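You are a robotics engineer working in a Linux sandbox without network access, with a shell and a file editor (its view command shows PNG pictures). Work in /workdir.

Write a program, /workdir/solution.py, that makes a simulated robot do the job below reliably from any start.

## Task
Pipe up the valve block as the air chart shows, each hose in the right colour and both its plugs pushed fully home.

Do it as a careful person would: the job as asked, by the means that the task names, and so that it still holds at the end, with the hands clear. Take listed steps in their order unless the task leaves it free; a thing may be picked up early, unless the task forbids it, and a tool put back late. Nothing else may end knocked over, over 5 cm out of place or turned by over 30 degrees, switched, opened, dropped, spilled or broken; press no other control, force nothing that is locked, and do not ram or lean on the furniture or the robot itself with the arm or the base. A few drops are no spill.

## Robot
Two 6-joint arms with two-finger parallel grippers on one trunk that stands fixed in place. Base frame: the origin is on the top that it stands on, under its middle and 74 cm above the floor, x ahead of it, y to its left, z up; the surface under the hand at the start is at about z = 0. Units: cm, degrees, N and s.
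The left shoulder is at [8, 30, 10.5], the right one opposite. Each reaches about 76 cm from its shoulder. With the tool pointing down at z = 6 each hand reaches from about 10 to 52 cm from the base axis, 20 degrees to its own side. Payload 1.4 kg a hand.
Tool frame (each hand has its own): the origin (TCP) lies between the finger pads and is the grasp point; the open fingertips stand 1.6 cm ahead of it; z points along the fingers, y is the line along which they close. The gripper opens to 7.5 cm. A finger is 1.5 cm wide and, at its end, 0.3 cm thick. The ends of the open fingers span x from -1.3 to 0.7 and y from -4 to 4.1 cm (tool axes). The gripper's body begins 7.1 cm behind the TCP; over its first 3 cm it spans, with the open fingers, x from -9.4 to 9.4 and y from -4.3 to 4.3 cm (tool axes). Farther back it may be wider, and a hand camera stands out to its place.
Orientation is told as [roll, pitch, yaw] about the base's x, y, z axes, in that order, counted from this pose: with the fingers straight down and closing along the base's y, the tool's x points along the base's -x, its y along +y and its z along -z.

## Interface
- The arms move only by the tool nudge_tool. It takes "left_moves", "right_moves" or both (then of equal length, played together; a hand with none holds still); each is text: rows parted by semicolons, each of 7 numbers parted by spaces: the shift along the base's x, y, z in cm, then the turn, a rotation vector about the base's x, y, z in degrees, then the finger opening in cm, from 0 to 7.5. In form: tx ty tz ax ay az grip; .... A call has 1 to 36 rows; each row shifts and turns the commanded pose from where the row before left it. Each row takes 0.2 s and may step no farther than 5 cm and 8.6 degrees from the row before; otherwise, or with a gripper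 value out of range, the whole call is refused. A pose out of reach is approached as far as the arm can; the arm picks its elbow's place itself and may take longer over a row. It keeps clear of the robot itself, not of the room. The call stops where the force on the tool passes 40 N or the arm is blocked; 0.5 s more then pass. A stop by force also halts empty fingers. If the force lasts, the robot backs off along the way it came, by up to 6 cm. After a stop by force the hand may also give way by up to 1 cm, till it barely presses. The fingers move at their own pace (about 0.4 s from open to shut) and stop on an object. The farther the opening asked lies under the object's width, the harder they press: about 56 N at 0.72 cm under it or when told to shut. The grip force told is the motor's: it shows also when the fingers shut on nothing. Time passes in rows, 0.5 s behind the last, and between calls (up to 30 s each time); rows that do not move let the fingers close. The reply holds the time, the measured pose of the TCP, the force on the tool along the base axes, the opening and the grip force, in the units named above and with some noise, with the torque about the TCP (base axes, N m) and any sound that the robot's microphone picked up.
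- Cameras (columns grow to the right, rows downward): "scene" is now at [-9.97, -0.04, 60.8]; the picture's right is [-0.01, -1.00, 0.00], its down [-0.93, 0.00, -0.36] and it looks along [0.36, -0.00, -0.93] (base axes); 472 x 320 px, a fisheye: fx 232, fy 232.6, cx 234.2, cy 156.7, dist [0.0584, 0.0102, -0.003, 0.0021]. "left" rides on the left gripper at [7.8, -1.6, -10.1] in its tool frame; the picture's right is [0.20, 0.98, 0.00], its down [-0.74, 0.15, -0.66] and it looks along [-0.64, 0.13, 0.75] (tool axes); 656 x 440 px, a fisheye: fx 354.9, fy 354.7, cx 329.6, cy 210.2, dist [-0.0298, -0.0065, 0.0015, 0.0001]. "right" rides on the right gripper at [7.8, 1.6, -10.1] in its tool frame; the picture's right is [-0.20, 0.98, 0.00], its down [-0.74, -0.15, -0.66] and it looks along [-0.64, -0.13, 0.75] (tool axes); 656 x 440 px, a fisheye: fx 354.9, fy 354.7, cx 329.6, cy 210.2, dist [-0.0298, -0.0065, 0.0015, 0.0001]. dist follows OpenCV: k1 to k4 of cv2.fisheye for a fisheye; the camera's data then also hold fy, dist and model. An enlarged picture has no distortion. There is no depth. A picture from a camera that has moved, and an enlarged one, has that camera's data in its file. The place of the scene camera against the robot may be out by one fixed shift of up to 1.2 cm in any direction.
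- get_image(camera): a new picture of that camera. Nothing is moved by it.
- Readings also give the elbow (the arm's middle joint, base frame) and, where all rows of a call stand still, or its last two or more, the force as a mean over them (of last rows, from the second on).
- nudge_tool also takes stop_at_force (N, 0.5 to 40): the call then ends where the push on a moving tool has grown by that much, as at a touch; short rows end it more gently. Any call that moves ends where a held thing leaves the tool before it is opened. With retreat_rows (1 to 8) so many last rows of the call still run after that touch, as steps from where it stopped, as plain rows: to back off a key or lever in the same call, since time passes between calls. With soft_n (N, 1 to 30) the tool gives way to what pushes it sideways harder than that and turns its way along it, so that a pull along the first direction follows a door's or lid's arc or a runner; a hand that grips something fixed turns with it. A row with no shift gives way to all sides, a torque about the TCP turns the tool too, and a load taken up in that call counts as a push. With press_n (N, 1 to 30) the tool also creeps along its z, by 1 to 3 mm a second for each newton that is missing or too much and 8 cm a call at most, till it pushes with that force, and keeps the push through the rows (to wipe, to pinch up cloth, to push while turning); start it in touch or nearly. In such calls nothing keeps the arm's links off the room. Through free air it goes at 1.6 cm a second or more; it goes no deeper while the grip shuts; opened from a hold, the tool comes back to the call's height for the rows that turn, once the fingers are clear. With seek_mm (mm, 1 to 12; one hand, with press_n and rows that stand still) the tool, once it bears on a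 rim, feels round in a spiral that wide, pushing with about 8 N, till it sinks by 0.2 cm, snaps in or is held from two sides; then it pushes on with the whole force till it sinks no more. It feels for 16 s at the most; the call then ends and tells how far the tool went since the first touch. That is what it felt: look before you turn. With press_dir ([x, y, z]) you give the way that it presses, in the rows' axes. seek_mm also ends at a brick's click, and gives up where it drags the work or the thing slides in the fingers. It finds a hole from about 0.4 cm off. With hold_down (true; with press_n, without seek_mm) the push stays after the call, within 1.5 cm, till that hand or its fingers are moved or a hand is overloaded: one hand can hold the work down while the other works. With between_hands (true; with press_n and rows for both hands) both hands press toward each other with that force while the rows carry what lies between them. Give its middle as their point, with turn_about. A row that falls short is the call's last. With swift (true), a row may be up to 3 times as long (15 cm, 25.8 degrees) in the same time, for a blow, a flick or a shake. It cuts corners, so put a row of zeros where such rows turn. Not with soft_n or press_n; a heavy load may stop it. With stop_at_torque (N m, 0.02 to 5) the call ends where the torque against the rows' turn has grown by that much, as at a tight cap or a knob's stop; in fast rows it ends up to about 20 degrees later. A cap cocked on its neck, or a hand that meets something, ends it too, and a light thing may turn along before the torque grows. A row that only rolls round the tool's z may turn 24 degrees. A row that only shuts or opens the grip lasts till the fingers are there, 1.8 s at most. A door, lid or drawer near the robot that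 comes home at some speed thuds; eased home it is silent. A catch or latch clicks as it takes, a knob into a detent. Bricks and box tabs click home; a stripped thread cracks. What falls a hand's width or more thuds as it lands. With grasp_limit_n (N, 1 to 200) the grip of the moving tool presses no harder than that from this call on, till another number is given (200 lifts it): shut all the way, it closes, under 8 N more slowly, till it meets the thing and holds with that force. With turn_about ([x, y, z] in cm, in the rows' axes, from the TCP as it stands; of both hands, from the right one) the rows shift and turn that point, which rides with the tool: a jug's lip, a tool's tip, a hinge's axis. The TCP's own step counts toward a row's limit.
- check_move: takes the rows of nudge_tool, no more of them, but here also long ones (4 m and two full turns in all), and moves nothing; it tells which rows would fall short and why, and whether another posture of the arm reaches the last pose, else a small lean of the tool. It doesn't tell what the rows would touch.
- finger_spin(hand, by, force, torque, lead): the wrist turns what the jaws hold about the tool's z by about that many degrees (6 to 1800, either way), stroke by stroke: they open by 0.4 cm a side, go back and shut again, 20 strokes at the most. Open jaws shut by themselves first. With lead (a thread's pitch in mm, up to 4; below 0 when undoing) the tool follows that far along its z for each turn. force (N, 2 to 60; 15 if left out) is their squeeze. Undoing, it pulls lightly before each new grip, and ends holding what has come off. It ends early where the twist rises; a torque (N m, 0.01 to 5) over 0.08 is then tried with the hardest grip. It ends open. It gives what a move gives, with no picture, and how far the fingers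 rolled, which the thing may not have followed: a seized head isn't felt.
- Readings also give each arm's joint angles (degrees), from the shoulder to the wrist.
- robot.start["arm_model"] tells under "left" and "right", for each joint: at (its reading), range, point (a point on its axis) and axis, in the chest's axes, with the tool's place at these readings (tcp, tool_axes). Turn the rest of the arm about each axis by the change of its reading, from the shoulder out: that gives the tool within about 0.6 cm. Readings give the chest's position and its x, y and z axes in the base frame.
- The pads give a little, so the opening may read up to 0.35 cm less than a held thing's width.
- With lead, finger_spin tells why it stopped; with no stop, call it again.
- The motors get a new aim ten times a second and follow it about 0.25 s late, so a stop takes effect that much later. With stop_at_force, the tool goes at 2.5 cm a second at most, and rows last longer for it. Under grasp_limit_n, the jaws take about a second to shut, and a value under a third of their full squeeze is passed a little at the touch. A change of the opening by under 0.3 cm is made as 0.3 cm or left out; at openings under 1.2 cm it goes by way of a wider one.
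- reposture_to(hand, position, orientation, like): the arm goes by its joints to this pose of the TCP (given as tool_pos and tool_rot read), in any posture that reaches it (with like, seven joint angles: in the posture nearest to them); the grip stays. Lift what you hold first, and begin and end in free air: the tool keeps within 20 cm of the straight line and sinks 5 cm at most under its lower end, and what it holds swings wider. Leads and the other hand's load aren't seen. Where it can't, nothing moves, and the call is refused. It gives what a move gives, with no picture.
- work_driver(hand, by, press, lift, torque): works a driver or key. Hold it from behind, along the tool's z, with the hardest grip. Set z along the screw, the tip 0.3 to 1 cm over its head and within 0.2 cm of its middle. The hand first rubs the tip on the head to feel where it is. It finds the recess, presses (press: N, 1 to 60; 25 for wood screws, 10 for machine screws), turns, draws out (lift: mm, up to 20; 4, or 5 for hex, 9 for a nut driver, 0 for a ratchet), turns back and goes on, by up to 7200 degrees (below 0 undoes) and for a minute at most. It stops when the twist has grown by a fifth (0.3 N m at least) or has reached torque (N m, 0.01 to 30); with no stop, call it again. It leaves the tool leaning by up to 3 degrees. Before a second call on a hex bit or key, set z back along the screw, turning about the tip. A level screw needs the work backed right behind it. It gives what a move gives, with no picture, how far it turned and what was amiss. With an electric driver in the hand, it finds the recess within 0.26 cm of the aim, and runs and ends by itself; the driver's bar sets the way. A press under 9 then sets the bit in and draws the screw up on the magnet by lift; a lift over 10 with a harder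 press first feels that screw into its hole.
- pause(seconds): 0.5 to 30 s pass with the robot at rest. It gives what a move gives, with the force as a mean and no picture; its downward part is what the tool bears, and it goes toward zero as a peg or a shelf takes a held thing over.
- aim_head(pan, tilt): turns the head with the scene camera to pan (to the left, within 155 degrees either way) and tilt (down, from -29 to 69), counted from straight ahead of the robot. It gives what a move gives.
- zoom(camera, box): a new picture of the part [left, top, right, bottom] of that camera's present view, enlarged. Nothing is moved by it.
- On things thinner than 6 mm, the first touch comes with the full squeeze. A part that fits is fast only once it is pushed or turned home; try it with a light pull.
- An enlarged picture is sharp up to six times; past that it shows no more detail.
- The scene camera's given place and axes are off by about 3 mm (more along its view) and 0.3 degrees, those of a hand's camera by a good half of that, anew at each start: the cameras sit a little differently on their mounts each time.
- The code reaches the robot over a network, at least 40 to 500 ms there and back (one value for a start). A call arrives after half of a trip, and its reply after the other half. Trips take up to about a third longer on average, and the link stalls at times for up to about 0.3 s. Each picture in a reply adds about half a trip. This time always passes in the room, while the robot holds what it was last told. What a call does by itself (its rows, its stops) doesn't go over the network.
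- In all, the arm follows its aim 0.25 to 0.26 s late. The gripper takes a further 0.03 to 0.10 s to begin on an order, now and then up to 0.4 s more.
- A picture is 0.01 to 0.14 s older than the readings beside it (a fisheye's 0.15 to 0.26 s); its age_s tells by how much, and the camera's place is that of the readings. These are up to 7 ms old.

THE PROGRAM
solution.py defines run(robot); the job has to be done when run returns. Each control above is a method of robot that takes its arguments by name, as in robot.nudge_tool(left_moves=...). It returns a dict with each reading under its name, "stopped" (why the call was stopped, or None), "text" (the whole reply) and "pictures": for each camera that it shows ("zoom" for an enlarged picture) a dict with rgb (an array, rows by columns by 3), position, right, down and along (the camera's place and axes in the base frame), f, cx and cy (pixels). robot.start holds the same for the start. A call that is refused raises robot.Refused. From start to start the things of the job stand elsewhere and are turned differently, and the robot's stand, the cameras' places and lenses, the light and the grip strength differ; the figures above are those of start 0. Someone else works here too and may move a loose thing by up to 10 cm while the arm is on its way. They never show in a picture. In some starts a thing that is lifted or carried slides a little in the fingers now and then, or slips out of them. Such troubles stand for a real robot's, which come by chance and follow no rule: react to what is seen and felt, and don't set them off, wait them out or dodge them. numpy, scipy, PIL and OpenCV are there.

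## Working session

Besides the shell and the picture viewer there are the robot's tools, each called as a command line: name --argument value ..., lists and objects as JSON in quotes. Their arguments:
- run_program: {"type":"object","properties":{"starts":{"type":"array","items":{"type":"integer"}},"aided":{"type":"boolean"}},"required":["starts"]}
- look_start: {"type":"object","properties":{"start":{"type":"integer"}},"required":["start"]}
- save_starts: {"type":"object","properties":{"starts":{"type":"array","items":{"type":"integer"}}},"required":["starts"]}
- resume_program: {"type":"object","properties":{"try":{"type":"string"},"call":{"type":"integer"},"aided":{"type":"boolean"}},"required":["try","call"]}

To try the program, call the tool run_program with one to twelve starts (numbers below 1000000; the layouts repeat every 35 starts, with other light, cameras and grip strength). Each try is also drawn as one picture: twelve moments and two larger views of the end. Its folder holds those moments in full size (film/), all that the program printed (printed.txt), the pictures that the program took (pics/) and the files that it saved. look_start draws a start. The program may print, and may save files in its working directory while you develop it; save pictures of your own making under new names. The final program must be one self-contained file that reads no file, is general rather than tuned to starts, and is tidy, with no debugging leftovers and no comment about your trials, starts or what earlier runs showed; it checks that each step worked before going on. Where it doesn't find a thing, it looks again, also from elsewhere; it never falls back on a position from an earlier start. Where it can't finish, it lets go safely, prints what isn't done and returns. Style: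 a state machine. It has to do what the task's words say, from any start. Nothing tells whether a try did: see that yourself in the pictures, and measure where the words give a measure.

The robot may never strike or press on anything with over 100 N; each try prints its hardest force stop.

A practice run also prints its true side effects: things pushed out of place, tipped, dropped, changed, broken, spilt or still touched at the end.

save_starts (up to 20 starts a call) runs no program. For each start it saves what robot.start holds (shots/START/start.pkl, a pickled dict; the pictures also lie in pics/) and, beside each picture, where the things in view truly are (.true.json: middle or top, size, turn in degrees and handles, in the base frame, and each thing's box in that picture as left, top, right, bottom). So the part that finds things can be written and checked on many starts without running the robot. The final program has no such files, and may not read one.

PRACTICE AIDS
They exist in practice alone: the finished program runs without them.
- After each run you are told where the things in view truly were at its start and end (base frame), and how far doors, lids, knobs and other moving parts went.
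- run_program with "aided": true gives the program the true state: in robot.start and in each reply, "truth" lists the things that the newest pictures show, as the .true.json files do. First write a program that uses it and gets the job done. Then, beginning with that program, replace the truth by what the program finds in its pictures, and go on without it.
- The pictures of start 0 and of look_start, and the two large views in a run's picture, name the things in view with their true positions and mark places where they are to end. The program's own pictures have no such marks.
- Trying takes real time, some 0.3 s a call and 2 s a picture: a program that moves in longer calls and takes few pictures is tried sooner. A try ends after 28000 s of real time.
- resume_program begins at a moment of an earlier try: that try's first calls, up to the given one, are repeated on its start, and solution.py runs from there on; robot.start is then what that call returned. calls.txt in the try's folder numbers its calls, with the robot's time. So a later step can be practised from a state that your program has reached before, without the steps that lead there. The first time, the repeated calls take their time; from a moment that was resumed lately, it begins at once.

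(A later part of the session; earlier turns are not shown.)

View /workdir/pics/m.png

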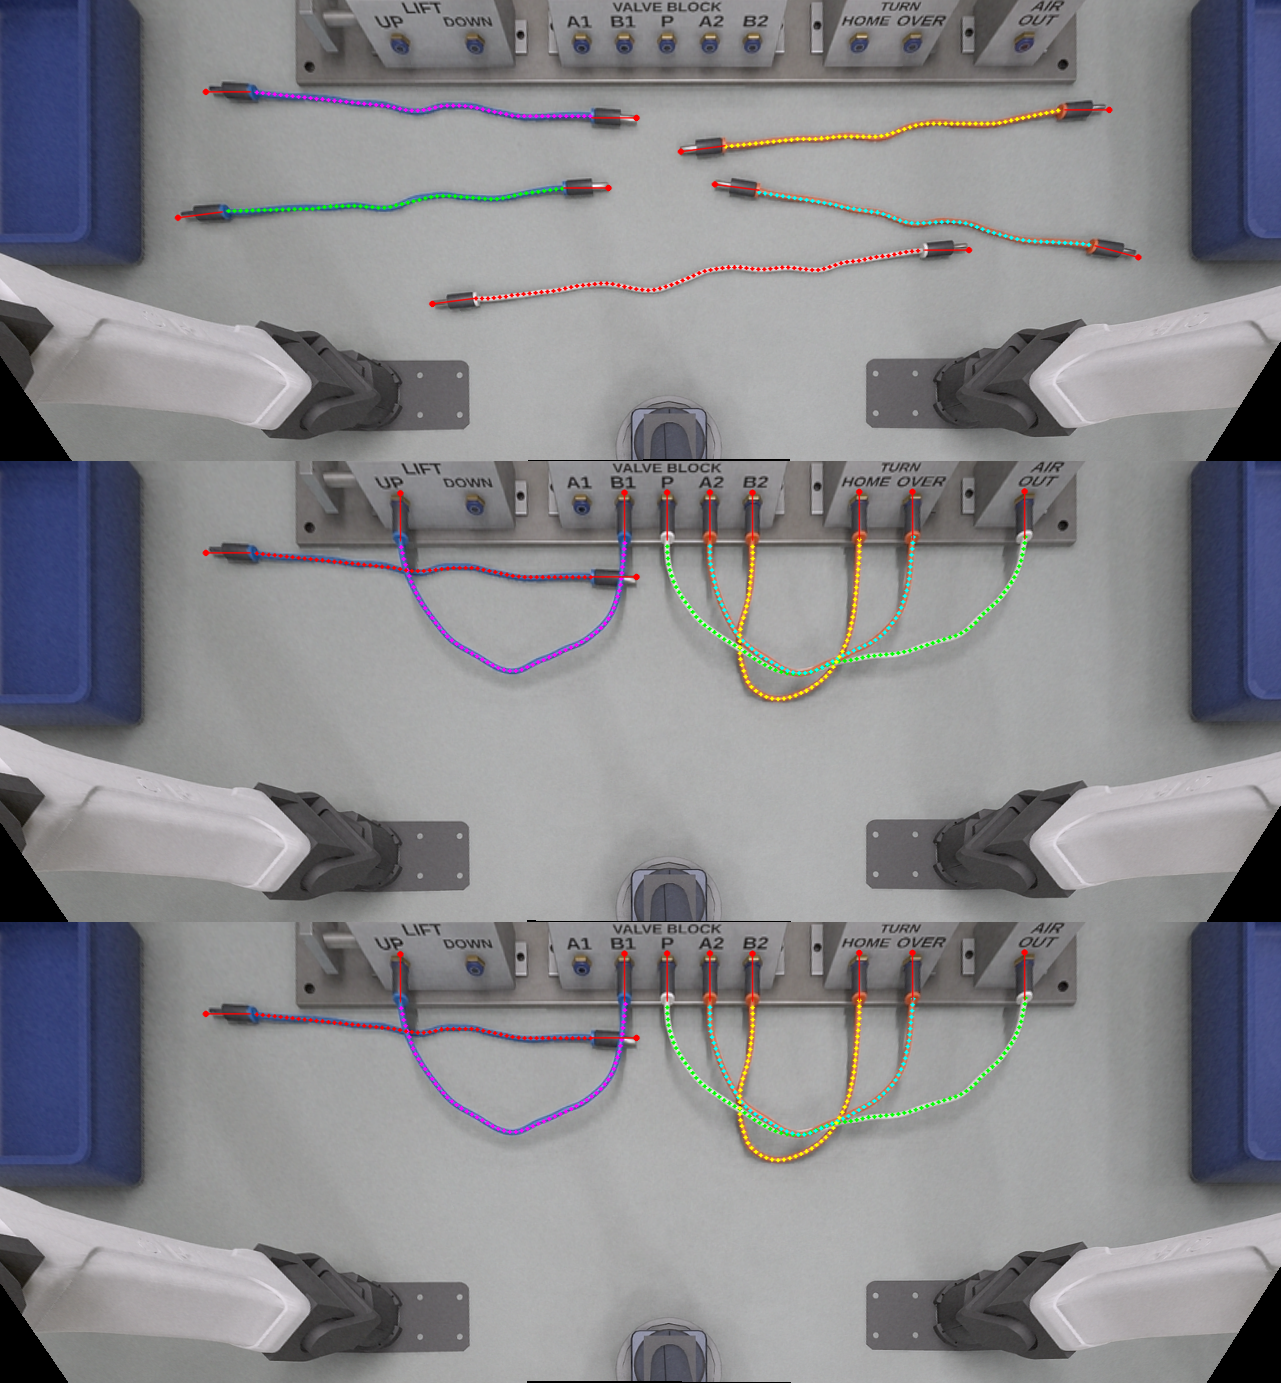

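```bash
cd /workdir/dev; sed -n '/^\[82 /,/^\[94 /p' ../runs/017_start47/log.txt | grep -v "hose \|TRUE" | cut -c1-230; echo; sed -n '/^\[450 /,/^\[462 /p' ../runs/017_start14/log.txt | grep -v "hose \|TRUE" | cut -c1-230; echo;  python sumlog.py 017_start18 017_start46 | cut -c1-150; grep -h "held" ../runs/017_start18/log.txt
```

```text
[82 106s p39] STATE plan
[82 106s p39] MOVE shift 4.73 right orange [ 16.06 -35.73   0.7 ] -105.00 port None (0.0, 0.0) grip [ 21.34 -17.49   1.18] [67.69  8.    0.  ] goal [ 22.78 -20.78   2.08]
[82 106s p39] STATE approach
[83 118s p39]    . right n 36 [23.66, -13.89, 17.0] [0.3, -30.0, 41.1] F [1.2, 1.7, 1.0] w 2.85  
[84 120s p39]    . right n 8 [21.08, -18.11, 6.1] [-0.4, -7.4, 66.7] F [0.4, 0.2, 0.8] w 2.85  
[84 120s p39] STATE take_hose
[85 120s p40] offset [1.09 2.35 0.  ] 0.64
[86 121s p40]    . right n 4 [22.38, -15.16, 3.85] [-0.3, -7.9, 68.7] F [-0.4, -2.2, -0.2] w 2.85  
[87 124s p40]    . right n 15 [22.43, -14.89, 1.96] [0.1, -8.2, 68.3] F [0.1, 1.2, 3.5] w 2.82 {'stop_at_force': 5} ["stopped in row 11 (right hand): the force on the tool changed by as much as was asked; the commanded pose now li
[88 125s p40]    . right n 2 [22.56, -14.76, 1.96] [-0.1, -8.6, 68.2] F [0.96, 0.71, 0.61] w 0.35  
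[88 125s p40] STATE shift
[89 132s p40]    . right n 12 [24.61, -19.06, 4.46] [-3.9, -12.2, 87.9] F [3.3, 2.4, 0.4] w 0.35 {'stop_at_force': 12} 
[89 132s p40] SNAG the hand did not arrive 
[89 132s p40] STATE put_back
[90 139s p40]    . right n 11 [21.72, -15.69, 3.7] [2.5, -6.9, 68.3] F [1.6, 0.4, 1.4] w 0.32 {'stop_at_force': 12} 
[91 141s p40]    . right n 8 [21.89, -15.05, 2.13] [1.4, -7.3, 67.7] F [1.2, 0.0, 0.8] w 0.32 {'stop_at_force': 5} 
[91 141s p40] STATE release
[92 142s p40]    . right n 2 [21.6, -15.2, 2.04] [1.6, -6.7, 67.8] F [0.33, -0.27, 0.42] w 2.82  
[92 142s p40] STATE withdraw
[93 150s p40]    . right n 36 [5.81, -59.95, 18.83] [0.0, -29.5, -90.1] F [-0.5, 1.2, -0.5] w 2.82  
[94 153s p40]    . right n 11 [-21.44, -57.77, 18.97] [0.2, -29.5, -135.4] F [0.2, 1.7, -1.7] w 2.82  

[450 859s p200] STATE plan
[450 859s p200] MOVE shift 9.73 left white [35.21 46.51  0.7 ] 67.50 port None (0.0, 0.0) grip [26.49 24.83  1.18] [-75.   8.   0.] goal [22.5  27.58  2.08]
[450 859s p200] STATE approach
[451 873s p200]    . left n 36 [28.27, 23.32, 14.71] [5.6, -21.3, -36.9] F [-0.2, -1.4, 1.5] w 2.83  
[452 876s p200]    . left n 11 [26.53, 24.97, 6.38] [0.0, -6.7, -73.8] F [-0.7, -0.9, 1.1] w 2.83  
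[452 876s p200] STATE take_hose
[453 876s p201] offset [-0.53 -1.61 -0.  ] 0.69
[454 878s p201]    . left n 4 [25.92, 23.26, 3.85] [0.3, -8.0, -75.9] F [0.6, -0.5, 0.9] w 2.83  
[455 881s p201]    . left n 15 [26.0, 23.14, 1.84] [0.3, -8.1, -75.5] F [-0.7, 0.5, 2.3] w 2.83 {'stop_at_force': 5} ["stopped in row 11 (left hand): the force on the tool changed by as much as was asked; the commanded pose now li
[456 883s p201]    . left n 2 [26.38, 23.12, 1.91] [1.3, -8.2, -75.7] F [0.42, 0.3, 3.84] w 0.34  
[456 883s p201] STATE shift
[457 890s p201]    . left n 13 [24.53, 25.8, 4.49] [1.6, -15.0, -65.5] F [5.5, -6.0, -0.1] w 0.34 {'stop_at_force': 12} 
[457 890s p201] SNAG the hand did not arrive 
[457 890s p201] STATE put_back
[458 898s p201]    . left n 12 [24.31, 24.2, 3.48] [-1.0, -3.2, -74.4] F [0.8, -0.1, 1.8] w 0.32 {'stop_at_force': 12} 
[459 901s p201]    . left n 11 [25.79, 23.89, 2.16] [0.2, -6.0, -74.4] F [-0.1, -0.2, 1.4] w 0.32 {'stop_at_force': 5} 
[459 901s p201] STATE release
[460 902s p201]    . left n 2 [25.96, 23.77, 2.11] [0.5, -6.2, -74.7] F [-0.27, -0.08, 0.85] w 2.82  
[460 902s p201] STATE withdraw
[461 910s p201]    . left n 36 [10.99, 58.23, 18.63] [0.5, -29.8, 80.3] F [0.0, -1.7, -2.0] w 2.82  
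[462 914s p201]    . left n 13 [-21.32, 57.41, 18.87] [0.4, -30.1, 134.2] F [1.8, -1.9, -1.0] w 2.82  

== 017_start18
14 MOVE fit 0.85 left blue [29.53  6.65  0.7 ] -97.50 port 3 (0, 0) 
     align n6 [-0.29 -0.02  0.13]  0:2 3:3 6:5 9:7 11.5:15 <0.93 0.02 0.07> 14:19 16:18* 17:23 0:1 <1.41>
61 MOVE fit 0.25 left blue [26.21 33.11  0.7 ] 67.50 port 0 (0, 0) 
     align n6 [-0.24 -0.03  0.15]  0:2 3:1 6:6 9:7 11.5:15 <1.03 0. 0.03> 14:11* 15:23 0:1 <1.5>
107 MOVE fit 0.97 right orange [29.73 -7.85  0.7 ] 97.50 port 5 (0, -14) 
     align n6 [-0.27  0.    0.1 ]  0:2 3:4 6:5 9:7 11.5:13 <0.96 0.03 0.06> 14:17 16:19 18:21* 19:24 0:2 <1.48>
155 MOVE fit 0.23 right orange [ 26.41 -31.71   0.7 ] -67.50 port 8 (0, 0) 
     align n5 [-0.32  0.03  0.1 ]  0:7 3:3 6:7 9:8 11.5:17 <0.98 0.06 0.07> 14:19* 15:24 0:4 <1.38>
199 MOVE fit 0.08 right orange [12.4   4.55  0.7 ] 90.00 port 6 (0, 0) 
     align n6 [-0.31 -0.07  0.1 ]  0:2 3:2 6:6 9:7 11.5:15 <0.92 0.06 0.08> 14:20 16:17* 17:23 0:3 <1.4>
246 MOVE shift 4.68 right orange [ 11.59 -32.31   0.7 ] -112.50 port None (0.0, 0.0) 
263 MOVE shift 3.83 right orange [ 16.13 -33.55   0.7 ] -97.50 port None (0.0, 0.0) 
280 MOVE shift 3.20 right orange [ 17.66 -35.53   0.7 ] -105.00 port None (0.0, 0.0) 
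297 MOVE fit 0.18 right orange [ 24.87 -35.75   0.7 ] -82.50 port 7 (0, 0) 
     align n5 [-0.29  0.01  0.17]  0:4 3:3 6:5 9:5 11.5:16 <0.95 0.05 0.08> 14:16* 15:25 0:2 <1.42>
341 MOVE shift 4.81 left white [18.2  23.15  0.7 ] 90.00 port None (0.0, 0.0) 
    [347 588s p150] SNAG the fingers have missed the hose 
356 MOVE fit 4.70 left blue [15.6  -5.95  0.7 ] -90.00 port 2 (0, 0) 
    [371 639s p162] SNAG the plug sits badly in the fingers 
384 MOVE fit 0.00 right white [18.2  23.15  0.7 ] 90.00 port 4 (0, 0) 
     align n5 [-0.31  0.03  0.13]  0:2 3:2 6:5 9:6 11.5:12 <1.04 0.03 0.05> 14:16 16:18 18:20 20:19* 21:23 0:2 <1.58>
431 MOVE shift 4.88 left white [ 15.67 -36.55   0.7 ] -82.50 port None (0.0, 0.0) 
448 MOVE shift 4.04 right white [ 14.86 -36.73   0.7 ] -105.00 port None (0.0, 0.0) 
465 MOVE fit 0.34 right white [ 19.2  -38.95   0.7 ] -90.00 port 9 (0, 0) 
     align n6 [-0.34  0.    0.07]  0:5 3:1 6:9 9:9 11.5:18 <1.04 0.03 0.08> 14:19* 15:26 0:-0 <1.47>
510 MOVE shift 3.25 left blue [15.8  32.55  0.7 ] 90.00 port None (0.0, 0.0) 
527 MOVE fit 0.18 left blue [23.07 36.95  0.7 ] 82.50 port 1 (0, 0) 
     align n5 [-0.43  0.05  0.06]  0:2 3:2 6:6 9:7 11.5:15 <1.01 0. 0.05> 14:16* 15:23 0:-0 <1.48>
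571 MOVE shift 1.07 left blue [13.26 -6.73  0.7 ] -105.00 port None (0.0, 0.0) 
588 MOVE fit 5.58 left blue [17.2  -6.55  0.7 ] -90.00 port 2 (0, 0) 
    [603 1099s p260] SNAG the plug sits badly in the fingers 
616 MOVE shift 1.46 left blue [16.8  -6.75  0.7 ] -90.00 port None (0.0, 0.0) 
633 MOVE shift 1.18 left blue [18.47 -6.15  0.7 ] -82.50 port None (0.0, 0.0) 
650 MOVE fit 2.08 left blue [12.06 -3.53  0.7 ] -105.00 port 2 (0, 0) 
    [665 1252s p286] SNAG the plug sits badly in the fingers 
678 MOVE fit 7.58 left blue [11.26 -3.93  0.7 ] -105.00 port 2 (0, 0) 
    [693 1321s p298] SNAG the plug sits badly in the fingers 
706 MOVE shift 1.84 right blue [10.59 -3.91  0.7 ] -112.50 port None (0.0, 0.0) 
723 MOVE shift 2.08 left blue [13.33 -4.35  0.7 ] -97.50 port None (0.0, 0.0) 
740 MOVE fit 8.58 left blue [13.19 -6.71  0.7 ] -112.50 port 2 (0, 0) 
    [755 1478s p324] SNAG the plug sits badly in the fingers 
768 MOVE fit 14.08 left blue [12.99 -6.71  0.7 ] -112.50 port 2 (0, 0) 
     align n5 [-0.4   0.06  0.08]  0:2 3:2 6:5 9:7 11.5:7 <0.77 0.02 0.06> 14:14 16:19 18:18* 19:24 0:2 <1.45>
== 017_start46
14 MOVE fit 0.08 left blue [28.93  8.85  0.7 ] -97.50 port 2 (0, 0) 
     align n6 [-0.31 -0.02  0.05]  0:2 3:2 6:7 9:7 11.5:14 <1.08 0.02 0.03> 14:18 16:19* 17:23 0:3 <1.58>
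61 MOVE fit 0.18 left blue [26.74 37.53  0.7 ] 75.00 port 1 (0, 0) 
     align n5 [-0.53  0.05  0.08]  0:2 3:1 6:7 9:7 11.5:15 <1.29 0.06 -0.04> 14:14* 15:21 0:1 <1.76>
107 MOVE fit 0.97 right orange [31.4   0.35  0.7 ] 90.00 port 5 (0, -14) 
     align n4 [-0.51  0.02  0.04]  0:3 3:2 6:3 9:8 11.5:10 <0.88 0.09 0.07> 14:17 16:20 18:17* 19:20 0:3 <1.45>
151 MOVE fit 0.23 right orange [ 29.47 -31.28   0.7 ] -60.00 port 8 (0, 0) 
     align n5 [-0.39 -0.03  0.08]  0:6 3:6 6:9 9:7 11.5:12 <0.81 0.03 0.1> 14:18* 15:25 0:4 <1.39>
195 MOVE fit 0.08 right orange [22.21  5.71  0.7 ] 67.50 port 6 (0, 0) 
     align n4 [-0.41  0.03  0.19]  0:2 3:1 6:4 9:7 11.5:9 <0.36 0.06 0.09> 14:10 16:14 18:17 20:16* 21:21 0:-1 <1.44>
242 MOVE shift 7.64 right orange [ 12.86 -32.33   0.7 ] -105.00 port None (0.0, 0.0) 
259 MOVE shift 5.60 right orange [ 16.46 -32.93   0.7 ] -105.00 port None (0.0, 0.0) 
276 MOVE shift 3.87 right orange [ 18.06 -32.93   0.7 ] -105.00 port None (0.0, 0.0) 
293 MOVE shift 5.29 right orange [ 16.06 -29.93   0.7 ] -105.00 port None (0.0, 0.0) 
310 MOVE shift 4.87 right orange [ 18.39 -32.71   0.7 ] -112.50 port None (0.0, 0.0) 
327 MOVE shift 4.43 right orange [ 18.86 -33.73   0.7 ] -105.00 port None (0.0, 0.0) 
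344 MOVE shift 5.56 left orange [ 20.53 -33.15   0.7 ] -97.50 port None (0.0, 0.0) 
361 MOVE push 0.00 left orange [36.86 -7.86  4.5 ] -0.06 port 6 (0.0, 0.0) 
  3:3 6:8 9:11 11.5:13 <1.64 -0.01 0.01> 14:17 16:17 18:20 20:22 <1.66> 0:3 <1.66>
395 MOVE shift 4.99 left orange [ 19.93 -30.55   0.7 ] -97.50 port None (0.0, 0.0) 
412 MOVE shift 5.18 left orange [ 20.6  -31.75   0.7 ] -90.00 port None (0.0, 0.0) 
429 MOVE shift 5.90 left orange [ 19.8  -30.15   0.7 ] -90.00 port None (0.0, 0.0) 
446 MOVE shift 2.85 right orange [ 16.73 -27.95   0.7 ] -97.50 port None (0.0, 0.0) 
463 MOVE fit 0.18 right orange [ 26.54 -31.33   0.7 ] -75.00 port 7 (0, 0) 
     align n7 [-0.16  0.06  0.1 ]  0:1 3:2 6:4 9:5 11.5:16 <0.9 0.08 0.09> 14:14* 15:22 0:0 <1.38>
511 MOVE fit 0.34 right white [ 22.6  -36.35   0.7 ] -90.00 port 9 (0, 0) 
     align n6 [-0.25 -0.02  0.13]  0:8 3:2 6:8 9:12 11.5:13* <1.38 0.03 0.12> 12.5:22 0:-0 <1.42>
555 MOVE fit 0.00 right white [16.13  5.15  0.7 ] 97.50 port 4 (0, 0) 
     align n5 [-0.46 -0.04  0.04]  0:2 3:4 6:7 9:7 11.5:14 <0.99 0.07 0.06> 14:17 16:16* 17:21 0:1 <1.48>
600 MOVE fit 0.04 left blue [11.26 -1.73  0.7 ] -105.00 port 3 (0, 0) 
     align n10 [-0.21 -0.01  0.12]  0:1 3:3 6:5 9:6 11.5:8 <0.1 0.01 0.12> 0:1 <0.16>
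     align n10 [-0.17  0.13  0.05]  0:1 3:3 6:5 9:7 11.5:9 <0.42 0.04 0.07> 14:9 16:17 18:17* 19:22 0:3 <1.55>
687 MOVE shift 3.67 left blue [13.66 29.73  0.7 ] 105.00 port None (0.0, 0.0) 
704 MOVE fit 1.25 left blue [21.   33.15  0.7 ] 90.00 port 0 (-15, 0) 
     align n6 [-0.35 -0.04  0.11]  0:2 3:3 6:10 9:12 11.5:17 <0.66 -0.14 -0.06> 14:18 16:18 18:21 20:28 <0.67> 0:-0 <0.69> 2:-2 4:-1 0:-1
     align n5 [-0.38 -0.04  0.17]  0:1 3:4 6:16 9:18 11.5:21 <0.66 -0.14 0.17> 14:20 16:22 18:25 20:28 <0.72> 22:26! <0.69> 2:-1 4:-0 0:-1
    [779 1443s p329] SNAG the plug sits badly in the fingers 
792 MOVE fit 7.38 left blue [20.8  32.95  0.7 ] 90.00 port 0 (-15, 0) 
     align n5 [-0.39 -0.03  0.13]  0:5 3:2 6:7 9:9 11.5:19 <1.06 -0.04 0.21> 14:16* 15:20 0:-2 <1.55>
[29 45s p16] held [ 0.22 -0.33 -0.29] along -0.35 pitch -0.20 0.57 blue
[76 117s p36] held [-0.   -0.32 -0.03] along -0.02 pitch -0.70 0.60 blue
[122 186s p56] held [0.26 0.11 0.09] along -0.15 pitch 0.40 0.64 orange
[170 259s p76] held [ 0.32  0.13 -0.28] along -0.42 pitch 0.50 0.64 orange
[214 334s p95] held [ 0.35  0.12 -0.27] along -0.45 pitch 0.80 0.65 orange
[312 534s p136] held [ 0.25  0.12 -0.21] along -0.32 pitch 0.70 0.65 orange
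[371 639s p162] held [ 0.45 -0.33 -0.03] along -0.29 pitch 16.00 0.63 blue
[399 710s p174] held [0.14 0.11 0.02] along -0.10 pitch -0.40 0.54 white
[480 870s p207] held [-0.02  0.11 -0.2 ] along -0.10 pitch -0.60 0.63 white
[542 984s p234] held [ 0.08 -0.32 -0.08] along -0.12 pitch -0.00 0.59 blue
[603 1099s p260] held [ 0.45 -0.34 -0.03] along -0.29 pitch 16.00 0.62 blue
[665 1252s p286] held [ 0.29 -0.33  0.03] along -0.15 pitch 14.70 0.62 blue
[693 1321s p298] held [ 0.34 -0.33 -0.01] along -0.21 pitch 16.00 0.63 blue
[755 1478s p324] held [ 0.33 -0.34 -0.06] along -0.25 pitch 16.00 0.62 blue
[783 1548s p336] held [ 0.21 -0.32 -0.21] along -0.30 pitch -0.00 0.59 blue
```

```bash
cd /workdir; ls; ls dev dev/src runs | head -150; wc -l dev/src/*
```

```text
__pycache__
dev
pics
runs
shots
solution.py
start0
dev:
a1.py
a2.py
a3.py
a4.py
base.py
build.sh
cam.py
depths.py
drift.py
e1.py
e2.py
e3.py
e4.py
e5.py
e6.py
e7.py
e8.py
e9.py
grips.py
held.pkl
heldset.py
heldtest.py
lib.py
m1.py
mont.py
offs.py
probe15.py
rec.py
replay.py
src
src_014
src_016
sumlog.py
t1.py
t10.py
t11.py
t12.py
t13.py
t14.py
t15.py
t16.py
t17.py
t18.py
t19.py
t2.py
t20.py
t21.py
t22.py
t23.py
t24.py
t25.py
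t26.py
t27.py
t28.py
t3.py
t4.py
t5.py
t6.py
t7.py
t8.py
t9.py
t_ik.py
tidy.py
v.py

dev/src:
p0_head.py
p1_geom.py
p2_jig.py
p3_plug.py
p4_table.py
p5_plan.py
p6_rig.py
p7_job.py

runs:
002_start1
003_start0
004_start0
005_start0
006_start0
007_start0
007_start2
007_start3
007_start4
008_start10
008_start3
009_start0
009_start1
009_start10
009_start12
009_start14
009_start2
009_start3
009_start5
009_start6
009_start7
009_start8
009_start9
010_start0
010_start1
010_start2
010_start6
011_start0
011_start2
011_start6
012_start0
013_start0
013_start2
014_start1
014_start10
014_start11
014_start3
014_start4
014_start5
014_start6
014_start7
014_start8
014_start9
015_start1
016_start1
016_start10
016_start11
016_start12
016_start13
016_start3
016_start4
016_start5
016_start6
016_start7
016_start8
016_start9
017_start0
017_start14
017_start15
017_start16
017_start17
017_start18
017_start19
017_start2
017_start38
017_start41
017_start46
017_start47
   47 dev/src/p0_head.py
  257 dev/src/p1_geom.py
  234 dev/src/p2_jig.py
  176 dev/src/p3_plug.py
  241 dev/src/p4_table.py
  304 dev/src/p5_plan.py
  144 dev/src/p6_rig.py
  423 dev/src/p7_job.py
 1826 total
```

```bash
cd /workdir/dev/src; cat p0* p1* p2*
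```

```text
"""Pipe up the valve block as the air chart shows.

The head camera finds the fittings, reads the chart and maps the hoses. Each plug is then
taken by its body, lined up with its fitting in the hand camera and pushed until it snaps home.
Lengths are in cm, angles in degrees, forces in N.
"""
import itertools
from dataclasses import dataclass

import cv2
import numpy as np
from scipy import ndimage
from scipy.optimize import least_squares, linear_sum_assignment
from scipy.spatial.transform import Rotation

AHEAD, LEFT, UP = np.eye(3)

# The robot.
SIDES = {"left": 1, "right": -1}
ARM_BASE = {"left": np.array([6.0, 30.0, 0.0]), "right": np.array([6.0, -30.0, 0.0])}
TOOL_DOWN = np.diag([-1.0, 1.0, -1.0])
JOINT_LIMITS = np.array([[-148, 173], [-88, 118], [2, 175], [-88, 88], [2, 178], [-118, 118]])
LEAST_ELBOW = 49.0
SHOULDER, UPPER_ARM, FOREARM, ELBOW_CRANK, WRIST_LINK = (2.0, 10.5), 26.4, 25.2, 13.75, 7.36
WRIST = np.array([-4.4, 0.0, -16.63])
JOINT_STIFFNESS = np.array([400.0, 400.0, 400.0, 13.0, 13.0, 13.0])
LEAN = 38.0
TRAVEL_Z = 19.0

# The jig, in its own frame: origin in the mouth of the middle fitting, x into the block.
PORT_Y = np.array([25.0, 18.0, 8.0, 4.0, 0.0, -4.0, -8.0, -18.0, -23.0, -33.5])
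VALVE_PORTS = [2, 3, 4, 5, 6]
OTHER_PORTS = [0, 1, 7, 8, 9]
PORT_Z = 4.5
FACE_X = 0.835
BORE_R = 0.41
CHART_FOOT = np.array([19.75, 0.0, 7.0])
CHART_TILT = 17.9
CHART_ROWS = (20.95, 16.5, 12.0, 7.5, 3.05)

# The plug, measured back from its tip.
PLUG_LENGTH, BODY_FRONT, COLLAR_FRONT = 4.5, 1.6, 4.2
STEM_R, BODY_R, COLLAR_R = 0.3, 0.7, 0.63
COLOURS = ("blue", "orange", "white")
HOSE_LENGTH = {"blue": 34.2, "orange": 34.2, "white": 45.5}
HOME_DEPTH = 1.58


# ---------------------------------------------------------------- geometry

def unit(v):
    v = np.asarray(v, float)
    return v / np.maximum(np.linalg.norm(v, axis=-1, keepdims=True), 1e-12)


def heading(angle):
    a = np.radians(angle)
    return np.stack([np.cos(a), np.sin(a), np.zeros_like(a)], axis=-1)


def bearing(v):
    return np.degrees(np.arctan2(v[..., 1], v[..., 0]))


def wrap(angle):
    return (angle + 180.0) % 360.0 - 180.0


def spin(vector):
    return Rotation.from_rotvec(vector, degrees=True).as_matrix()


def spin_of(matrix):
    return Rotation.from_matrix(matrix).as_rotvec(degrees=True)


def turn_onto(a, b):
    """The smallest rotation vector that turns direction a onto direction b."""
    axis = np.cross(a, b)
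    return unit(axis) * np.degrees(np.arctan2(np.linalg.norm(axis), a @ b))


@dataclass
class Pose:
    pos: np.ndarray
    rot: np.ndarray

    def __matmul__(self, other):
        return Pose(self.place(other.pos), self.rot @ other.rot)

    def inverse(self):
        return Pose(-self.rot.T @ self.pos, self.rot.T)

    def place(self, points):
        return np.asarray(points) @ self.rot.T + self.pos

    def local(self, points):
        return (np.asarray(points) - self.pos) @ self.rot

    def shifted(self, shift):
        return Pose(self.pos + shift, self.rot)

    def turned(self, vector, about):
        turn = spin(vector)
        return Pose(about + turn @ (self.pos - about), turn @ self.rot)

    def toward(self, other, share):
        turn = spin(share * spin_of(other.rot @ self.rot.T))
        return Pose(self.pos + share * (other.pos - self.pos), turn @ self.rot)


ORIGIN = Pose(np.zeros(3), np.eye(3))


def tool_axes(yaw, lean=LEAN, roll=0.0):
    """Fingers down and leaning toward `yaw`, then rolled about that heading."""
    return spin(UP * yaw) @ spin(AHEAD * roll) @ spin(-LEFT * lean) @ TOOL_DOWN


def tool_angles(rot):
    """The yaw, lean and roll that tool_axes takes."""
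    yaw, roll, pitch = Rotation.from_matrix(rot @ TOOL_DOWN).as_euler("ZXY", degrees=True)
    return np.array([yaw, -pitch, roll])


def arm_joints(side, pose):
    """The joint angles that give a tool pose, or come nearest to it."""
    wrist = pose.place(WRIST)
    azimuth = bearing(wrist - ARM_BASE[side])
    out, across = heading(azimuth), heading(azimuth + 90.0)
    fingers = pose.rot[:, 2]
    last = unit(fingers - (fingers @ across) * across)
    knuckle = wrist - WRIST_LINK * last - ARM_BASE[side]
    reach, height = knuckle @ out - SHOULDER[0], knuckle[2] - SHOULDER[1]
    span = np.clip(np.hypot(reach, height), 5.0, UPPER_ARM + FOREARM - 0.3)
    shoulder = np.degrees(np.arctan2(reach, height)
                          - np.arccos((UPPER_ARM**2 + span**2 - FOREARM**2) / (2 * UPPER_ARM * span)))
    elbow = ELBOW_CRANK + np.degrees(np.arccos((span**2 - UPPER_ARM**2 - FOREARM**2) / (2 * UPPER_ARM * FOREARM)))
    pitch = wrap(np.degrees(np.arctan2(last @ out, last[2])) - shoulder - elbow)
    swing = 90.0 + SIDES[side] * np.degrees(np.arcsin(fingers @ across))
    roll = SIDES[side] * turn_onto(np.cross(across, last), pose.rot[:, 0]) @ -fingers
    return np.array([-SIDES[side] * azimuth, shoulder, elbow, pitch, swing, roll])


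def arm_pose(side, joints):
    """The tool pose that joint angles give."""
    turn, shoulder, elbow, pitch, swing, roll = joints
    out, across = heading(-SIDES[side] * turn), heading(90.0 - SIDES[side] * turn)

    def link(angle):
        return np.sin(np.radians(angle)) * out + np.cos(np.radians(angle)) * UP

    last = link(shoulder + elbow + pitch)
    wrist = (ARM_BASE[side] + SHOULDER[0] * out + SHOULDER[1] * UP + UPPER_ARM * link(shoulder)
             + FOREARM * link(shoulder + elbow - ELBOW_CRANK) + WRIST_LINK * last)
    fingers = np.sin(np.radians(swing)) * last - SIDES[side] * np.cos(np.radians(swing)) * across
    back = spin(-SIDES[side] * roll * fingers) @ np.cross(across, last)
    rot = np.column_stack([back, np.cross(fingers, back), fingers])
    return Pose(wrist - rot @ WRIST, rot)


def joint_margin(side, pose):
    """How far the joints are from their ends, and the arm from being stretched."""
    joints = arm_joints(side, pose)
    return min((joints - JOINT_LIMITS[:, 0]).min(), (JOINT_LIMITS[:, 1] - joints).min(), joints[2] - LEAST_ELBOW)


def strained(side, pose, point, force):
    """The pose to ask for so that the soft joints hold `pose` while `point` pushes with `force`."""
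    joints, carried = arm_joints(side, pose), pose.local(point)
    levers = np.array([arm_pose(side, joints + step).place(carried) - point for step in np.eye(6) * 0.01])
    torques = levers @ force / 100.0 / np.radians(0.01)
    return arm_pose(side, joints + np.degrees(torques / JOINT_STIFFNESS))


def straight(start, goal):
    """Poses along a straight line, without the start."""
    turn = np.linalg.norm(spin_of(goal.rot @ start.rot.T))
    count = int(max(np.linalg.norm(goal.pos - start.pos) / 2.5, turn / 7.0)) + 1
    return [start.toward(goal, share) for share in np.linspace(0, 1, count + 1)[1:]]


def swung(side, start, goal):
    """Poses that the hand passes when all joints turn evenly, without the start."""
    first, last = (np.clip(arm_joints(side, pose), *JOINT_LIMITS.T) for pose in (start, goal))
    count = int(np.abs(last - first).max() / 5.0) + 1
    return [arm_pose(side, joints) for joints in np.linspace(first, last, count + 1)[1:]]


# ---------------------------------------------------------------- pictures

class Picture:
    """A white-balanced picture with its lens and the pose of its camera."""

    def __init__(self, data, gains=None):
        rgb = np.asarray(data["rgb"], np.float32)
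        self.gains = self.grey_gains(rgb) if gains is None else gains
        self.rgb = rgb * self.gains
        u, _, v = np.linalg.svd(np.array([data["right"], data["down"], data["along"]]).T)
        self.pose = Pose(np.array(data["position"], float), u @ v)
        self.focal = np.array([data["f"], data.get("fy", data["f"])], float)
        self.centre = np.array([data["cx"], data["cy"]], float)
        self.dist = data["dist"] if data.get("model") == "fisheye" else None
        self.size = np.array(rgb.shape[1::-1])

    @staticmethod
    def grey_gains(rgb):
        pixels = cv2.blur(rgb, (5, 5))[::4, ::4].reshape(-1, 3) + 1.0
        level = pixels.mean(axis=1)
        pixels = pixels[(level > np.percentile(level, 45)) & (level < 245)]
        tint = np.median(pixels / pixels.mean(axis=1, keepdims=True), axis=0)
        return (1.0 / tint).astype(np.float32)

    def bent(self, angle):
        square = angle * angle
        k = self.dist
        return 1 + square * (k[0] + square * (k[1] + square * (k[2] + square * k[3])))

    def pixels(self, points, pose=None):
        q = (pose or self.pose).local(points)
        if self.dist is None:
            scale = 1.0 / np.maximum(q[..., 2], 1e-3)
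        else:
            radius = np.maximum(np.hypot(q[..., 0], q[..., 1]), 1e-9)
            angle = np.arctan2(radius, q[..., 2])
            scale = angle * self.bent(angle) / radius
        return q[..., :2] * scale[..., None] * self.focal + self.centre

    def inside(self, pixels, border=0.0):
        return ((pixels >= border) & (pixels <= self.size - 1 - border)).all(axis=-1)

    def colours(self, points, pose=None):
        return lookup(self.rgb, self.pixels(points, pose))


def best_view(pictures, point):
    return min(pictures, key=lambda picture: np.abs(picture.pixels(point) - picture.size / 2).max())


def lookup(image, pixels):
    """Bilinear samples of an image at an array of (column, row) places."""
    flat = np.clip(pixels.reshape(-1, 2), -1e4, 1e4).astype(np.float32)
    padded = np.resize(flat, (len(flat) // 1024 + 1, 1024, 2))
    values = cv2.remap(image, padded, None, cv2.INTER_LINEAR, borderMode=cv2.BORDER_REPLICATE)
    channels = image.shape[2:]
    return values.reshape((-1,) + channels)[:len(flat)].reshape(pixels.shape[:-1] + channels)


def sheet(centre, right, down, half_width, half_height, step):
    """A grid of points on a plane, laid out like a picture."""
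    columns = np.arange(-round(half_width / step), round(half_width / step) + 1) * step
    rows = np.arange(-round(half_height / step), round(half_height / step) + 1) * step
    return centre + columns[None, :, None] * right + rows[:, None, None] * down


def ramp(values, low, high):
    return np.clip((values - low) / (high - low), 0.0, 1.0)


def blur(image, sigma):
    return cv2.GaussianBlur(image, (0, 0), sigma)


def brightness(rgb):
    return rgb.mean(axis=-1)


def ring_blue(rgb):
    red, green, blue = np.moveaxis(rgb, -1, 0)
    return ramp((blue - np.maximum(red, green)) / (blue + 12), 0.1, 0.35)


def brass(rgb):
    red, green, blue = np.moveaxis(rgb, -1, 0)
    return (ramp((np.minimum(red, green) - blue) / (red + 12), 0.1, 0.3)
            * ramp((red - green) / (red + 12), 0.5, 0.35))


def hose_blue(rgb):
    red, green, blue = np.moveaxis(rgb, -1, 0)
    return ramp((blue - red) / (blue + 12), 0.25, 0.55) * ramp((green - red) / (blue + 12), 0.1, 0.22)


def hose_orange(rgb):
    red, green, _ = np.moveaxis(rgb, -1, 0)
    return ramp((red - green) / (red + 12), 0.25, 0.45)


def hose_colour(rgb):
    return COLOURS[np.argmax([hose_blue(rgb).mean(), hose_orange(rgb).mean(), 0.4])]


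def peak_offset(before, peak, after):
    bend = np.minimum(before - 2 * peak + after, -1e-9)
    return np.clip(0.5 * (before - after) / bend, -0.5, 0.5)


def best_match(scores):
    """The top of a score map as (column, row), finer than a pixel, and its height."""
    inner = scores[1:-1, 1:-1]
    row, column = np.add(np.unravel_index(inner.argmax(), inner.shape), 1)
    return np.array([column + peak_offset(*scores[row, column - 1:column + 2]),
                     row + peak_offset(*scores[row - 1:row + 2, column])]), scores[row, column]


# ---------------------------------------------------------------- the jig

FACE_STEP = 0.04
SEARCH_REACH = 6.0
FACE_SPANS = [(15.0, 27.5), (-10.2, 10.2), (-25.5, -15.5), (-36.0, -31.0)]
CHART_DOWN = -np.array([np.sin(np.radians(CHART_TILT)), 0.0, np.cos(np.radians(CHART_TILT))])


def port_point(port):
    return LEFT * PORT_Y[port]


def mosaic(pictures, points):
    """Colours at points, each from the picture that has it farthest from its edge."""
    colours = np.zeros(points.shape, np.float32)
    best = np.zeros(points.shape[:-1])
    for picture in pictures:
        pixels = picture.pixels(points)
        depth = np.minimum(pixels, picture.size - 1 - pixels).min(axis=-1)
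        better = depth > best
        colours[better], best[better] = lookup(picture.rgb, pixels[better]), depth[better]
    return colours


def find_jig_roughly(pictures):
    """The jig's pose from its row of blue rings on brass nuts, or None."""
    step = 0.15
    points = sheet(np.array([39.0, 0.0, PORT_Z]), LEFT, AHEAD, 62.0, 12.0, step)
    rgb = blur(mosaic(pictures, points), 0.7)
    rings = blur(ring_blue(rgb) * (1 - hose_blue(rgb)), 2.5)
    nuts = np.roll(blur(brass(rgb), 2.5), -round(1.3 / step), axis=0)
    fittings = np.sqrt(np.minimum(rings, 0.4) * np.minimum(nuts, 0.3))
    best = (0.0, None)
    for yaw, scale in itertools.product(np.arange(-12, 12.1, 0.5), (0.98, 1.0, 1.02)):
        offsets = np.rint(PORT_Y[:, None] * heading(yaw + 90.0)[:2] * scale / step).astype(int)
        score = sum(np.roll(fittings, -offset, axis=(0, 1)) for offset in offsets) / len(PORT_Y)
        if score.max() > best[0]:
            best = (score.max(), Pose(points.reshape(-1, 3)[score.argmax()], spin(UP * yaw)))
    return best[1] if best[0] > 0.1 else None


def bore_scores(rgb, step):
    """How much each place of a square-on picture looks like the mouth of a free fitting."""
    radius = np.linalg.norm(sheet(np.zeros(3), AHEAD, LEFT, 0.64, 0.64, step), axis=-1)
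    mask = (radius < 0.64).astype(np.float32)
    ring = ramp(radius, BORE_R - 0.04, BORE_R + 0.04).astype(np.float32)
    blueness = blur(rgb[..., 2] - 0.5 * (rgb[..., 0] + rgb[..., 1]), 0.8)
    scores = cv2.matchTemplate(blueness, ring, cv2.TM_CCOEFF_NORMED, mask=mask)
    blue_share = cv2.matchTemplate(ring_blue(blur(rgb, 0.8)), ring * mask, cv2.TM_CCORR)
    return np.nan_to_num(scores, posinf=0, neginf=0) * ramp(blue_share / (ring * mask).sum(), 0.1, 0.4)


def find_bore(picture, camera, port, reach):
    """Where a fitting's mouth shows on its own plane for a camera pose in the jig's frame."""
    points = sheet(port_point(port), -LEFT, -UP, reach + 0.64, reach + 0.64, FACE_STEP)
    scores = bore_scores(picture.colours(points, camera), FACE_STEP)
    place, score = best_match(scores)
    shift = (place - (np.array(scores.shape[::-1]) - 1) / 2) * FACE_STEP
    return port_point(port) - shift[0] * LEFT - shift[1] * UP, score


def refine_jig(pictures, jig):
    """The jig's pose in the head camera's frame from the mouths of all fittings, or None."""
    for reach in (0.9, 0.3):
        seen = []
        for port in range(len(PORT_Y)):
            picture = best_view(pictures, jig.place(port_point(port)))
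            point, score = find_bore(picture, jig.inverse() @ picture.pose, port, reach)
            if score > 0.45:
                seen.append((port, picture, picture.pixels(jig.place(point))))
        if len(seen) < 7:
            return None

        def pose(v):
            return Pose(v[:3], spin(UP * v[3]))

        def misfit(v):
            return np.concatenate([picture.pixels(pose(v).place(port_point(port))) - pixel
                                   for port, picture, pixel in seen])

        fit = least_squares(misfit, np.append(jig.pos, bearing(jig.rot[:, 0])), loss="soft_l1")
        jig = pose(fit.x)
    return jig if np.median(np.abs(fit.fun)) < 1.0 else None


@dataclass
class Landmark:
    """A patch of lettering on an upright plane of the jig, as the head camera saw it."""
    centre: np.ndarray
    down: np.ndarray
    step: float
    patch: np.ndarray

    def scores(self, picture, camera, reach):
        cells = round(reach / self.step)
        if not picture.inside(picture.pixels(self.centre, camera), 8):
            return np.zeros((2 * cells + 1,) * 2, np.float32)
        half = (len(self.patch) // 2 + cells) * self.step
        view = picture.colours(sheet(self.centre, -LEFT, self.down, half, half, self.step), camera)
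        return cv2.matchTemplate(blur(brightness(view), 1.0), self.patch, cv2.TM_CCOEFF_NORMED)

    def find(self, picture, camera, reach):
        scores = self.scores(picture, camera, reach)
        place, score = best_match(scores)
        shift = (place - (np.array(scores.shape[::-1]) - 1) / 2) * self.step
        return self.centre - shift[0] * LEFT + shift[1] * self.down, score


def pick_landmarks(pictures, jig, points, down, step, half, spacing):
    """Patches of a plane whose pattern pins them down both ways."""
    grey = blur(brightness(mosaic(pictures, jig.place(points))), 0.6)
    contrast = np.sqrt(np.maximum(cv2.cornerMinEigenVal(np.log(grey + 10), 2 * half - 3), 0))
    free = np.zeros(grey.shape, np.uint8)
    free[half:-half, half:-half] = contrast[half:-half, half:-half] > 0.45 * contrast.max()
    marks = []
    while free.any():
        row, column = np.unravel_index((contrast * free).argmax(), grey.shape)
        patch = grey[row - half:row + half + 1, column - half:column + half + 1]
        marks.append(Landmark(points[row, column], down, step, patch))
        cv2.circle(free, (int(column), int(row)), round(spacing / step), 0, -1)
    return marks


def face_landmarks(pictures, jig):
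    marks = []
    for low, high in FACE_SPANS:
        points = sheet(np.array([FACE_X, (low + high) / 2, 2.55]), -LEFT, -UP, (high - low) / 2, 1.45, FACE_STEP)
        marks += pick_landmarks(pictures, jig, points, -UP, FACE_STEP, 17, 0.9)
    return marks


def chart_landmarks(picture, jig):
    points = sheet(CHART_FOOT - 7.5 * CHART_DOWN, -LEFT, CHART_DOWN, 20.5, 7.3, 0.1)
    return pick_landmarks([picture], jig, points, CHART_DOWN, 0.1, 17, 3.0)


def camera_guesses(picture, guess, face_marks):
    """Shifts of a guessed camera pose that bring much of the lettering into place, best first."""
    near = [mark for mark in face_marks if abs(mark.centre[1] - guess.pos[1]) < 14.0]
    scores = [ndimage.maximum_filter(mark.scores(picture, guess, SEARCH_REACH), 17) for mark in near]
    votes = blur(ramp(np.array(scores), 0.55, 0.9).sum(axis=0), 4.0)
    for _ in range(4):
        place, _ = best_match(votes)
        cv2.circle(votes, place.astype(int).tolist(), round(1.2 / FACE_STEP), 0.0, -1)
        shift = (place - (len(votes) - 1) / 2) * FACE_STEP
        yield guess.shifted(shift[0] * LEFT + shift[1] * UP)


def fit_camera(picture, guess, face_marks, chart_marks):
    """A hand camera's true pose in the jig's frame, and how many marks on the block bear it out."""
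    near = [mark for mark in face_marks if abs(mark.centre[1] - guess.pos[1]) < 19.0]
    ports = [port for port in range(len(PORT_Y)) if abs(PORT_Y[port] - guess.pos[1]) < 19.0]
    camera, pivot, values = guess, guess.place([0.0, 0.0, 14.0]), np.zeros(6)

    def pose(v):
        return guess.turned(v[3:], pivot).shifted(v[:3])

    for face_reach, chart_reach in ((0.9, None), (0.6, 2.5), (0.2, 0.6)):
        found = [(mark.centre, *mark.find(picture, camera, face_reach), 0.75) for mark in near]
        found += [(port_point(port), *find_bore(picture, camera, port, face_reach), 0.55) for port in ports]
        on_face = sum(score > needed for _, _, score, needed in found)
        if chart_reach:
            found += [(mark.centre, *mark.find(picture, camera, chart_reach), 0.75) for mark in chart_marks]
        if on_face < 3:
            return guess, 0
        matches = [(point, seen) for point, seen, score, needed in found if score > needed]
        points, seen = np.array(matches).swapaxes(0, 1)
        pixels = picture.pixels(seen, camera)

        def misfit(v):
            return np.concatenate([(picture.pixels(points, pose(v)) - pixels).ravel(), v[:3] / 4.0, v[3:] / 12.0])

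        for scale in (3.0, 0.7):
            values = least_squares(misfit, values, loss="cauchy", f_scale=scale).x
        camera = pose(values)
    good = points[:on_face][np.linalg.norm(picture.pixels(points, camera) - pixels, axis=1)[:on_face] < 1.2]
    return camera, len(good) if len(good) and np.ptp(good[:, 1]) > 3.5 else 0


# ---------------------------------------------------------------- the chart

@dataclass
class Line:
    """One line of the chart: a hose colour and the two fittings that it joins."""
    colour: str
    ports: tuple


def last_word(cell):
    """The last word in a cell of the chart, with a margin of a fifth of its height."""
    ink = cell < 0.5 * (np.median(cell) + cell.min())
    columns, rows = np.flatnonzero(ink.any(axis=0)), np.flatnonzero(ink.any(axis=1))
    if len(rows) < 10 or len(columns) < 10:
        return None
    first = columns[np.diff(columns).argmax() + 1]
    word = cell[rows[0]:rows[-1] + 1, first:columns[-1] + 1]
    return np.pad(word, len(word) // 5, constant_values=np.median(cell))


def label_likeness(word, label):
    """How well a word, at whatever size, matches the middle of a fitting's label."""
    best = 0.0
    for height in np.arange(1.2, 2.1, 0.05):
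        scale = height / FACE_STEP / len(word)
        scaled = blur(cv2.resize(word, None, fx=scale, fy=scale, interpolation=cv2.INTER_AREA), 1.0)
        top, left = (np.array(label.shape) - scaled.shape) // 2 - 6
        if min(top, left) > 0:
            best = max(best, cv2.matchTemplate(label[top:-top, left:-left], scaled, cv2.TM_CCOEFF_NORMED).max())
    return best


def read_chart(chart, faces, jig):
    """The chart's lines, by matching its words to the fittings' labels; None if unreadable."""
    labels = [blur(brightness(mosaic(faces, jig.place(
        sheet(np.array([FACE_X, y, 2.05]), -LEFT, -UP, 3.2, 1.4, FACE_STEP)))), 0.6) for y in PORT_Y]

    def cut(y, height, half_width, half_height):
        centre = CHART_FOOT + y * LEFT - height * CHART_DOWN
        return chart.colours(jig.place(sheet(centre, -LEFT, CHART_DOWN, half_width, half_height, 0.05)))

    ends = []
    for ports, y, half_width in ((VALVE_PORTS, 13.15, 6.1), (OTHER_PORTS, -12.8, 6.5)):
        words = [last_word(brightness(cut(y, height, half_width, 1.35))) for height in CHART_ROWS]
        if any(word is None for word in words):
            return None
        likeness = np.array([[label_likeness(word, labels[port]) for port in ports] for word in words])
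        rows, picks = linear_sum_assignment(-likeness)
        read_chart.debug = getattr(read_chart, "debug", []) + [likeness]  # DEV
        if likeness[rows, picks].min() < 0.55:
            return None
        ends.append([ports[pick] for pick in picks])
    colours = [hose_colour(cut(0.4, height - 0.45, 5.0, 0.25)) for height in CHART_ROWS]
    return [Line(colour, tuple(sorted(ports))) for colour, *ports in zip(colours, *ends)]
```

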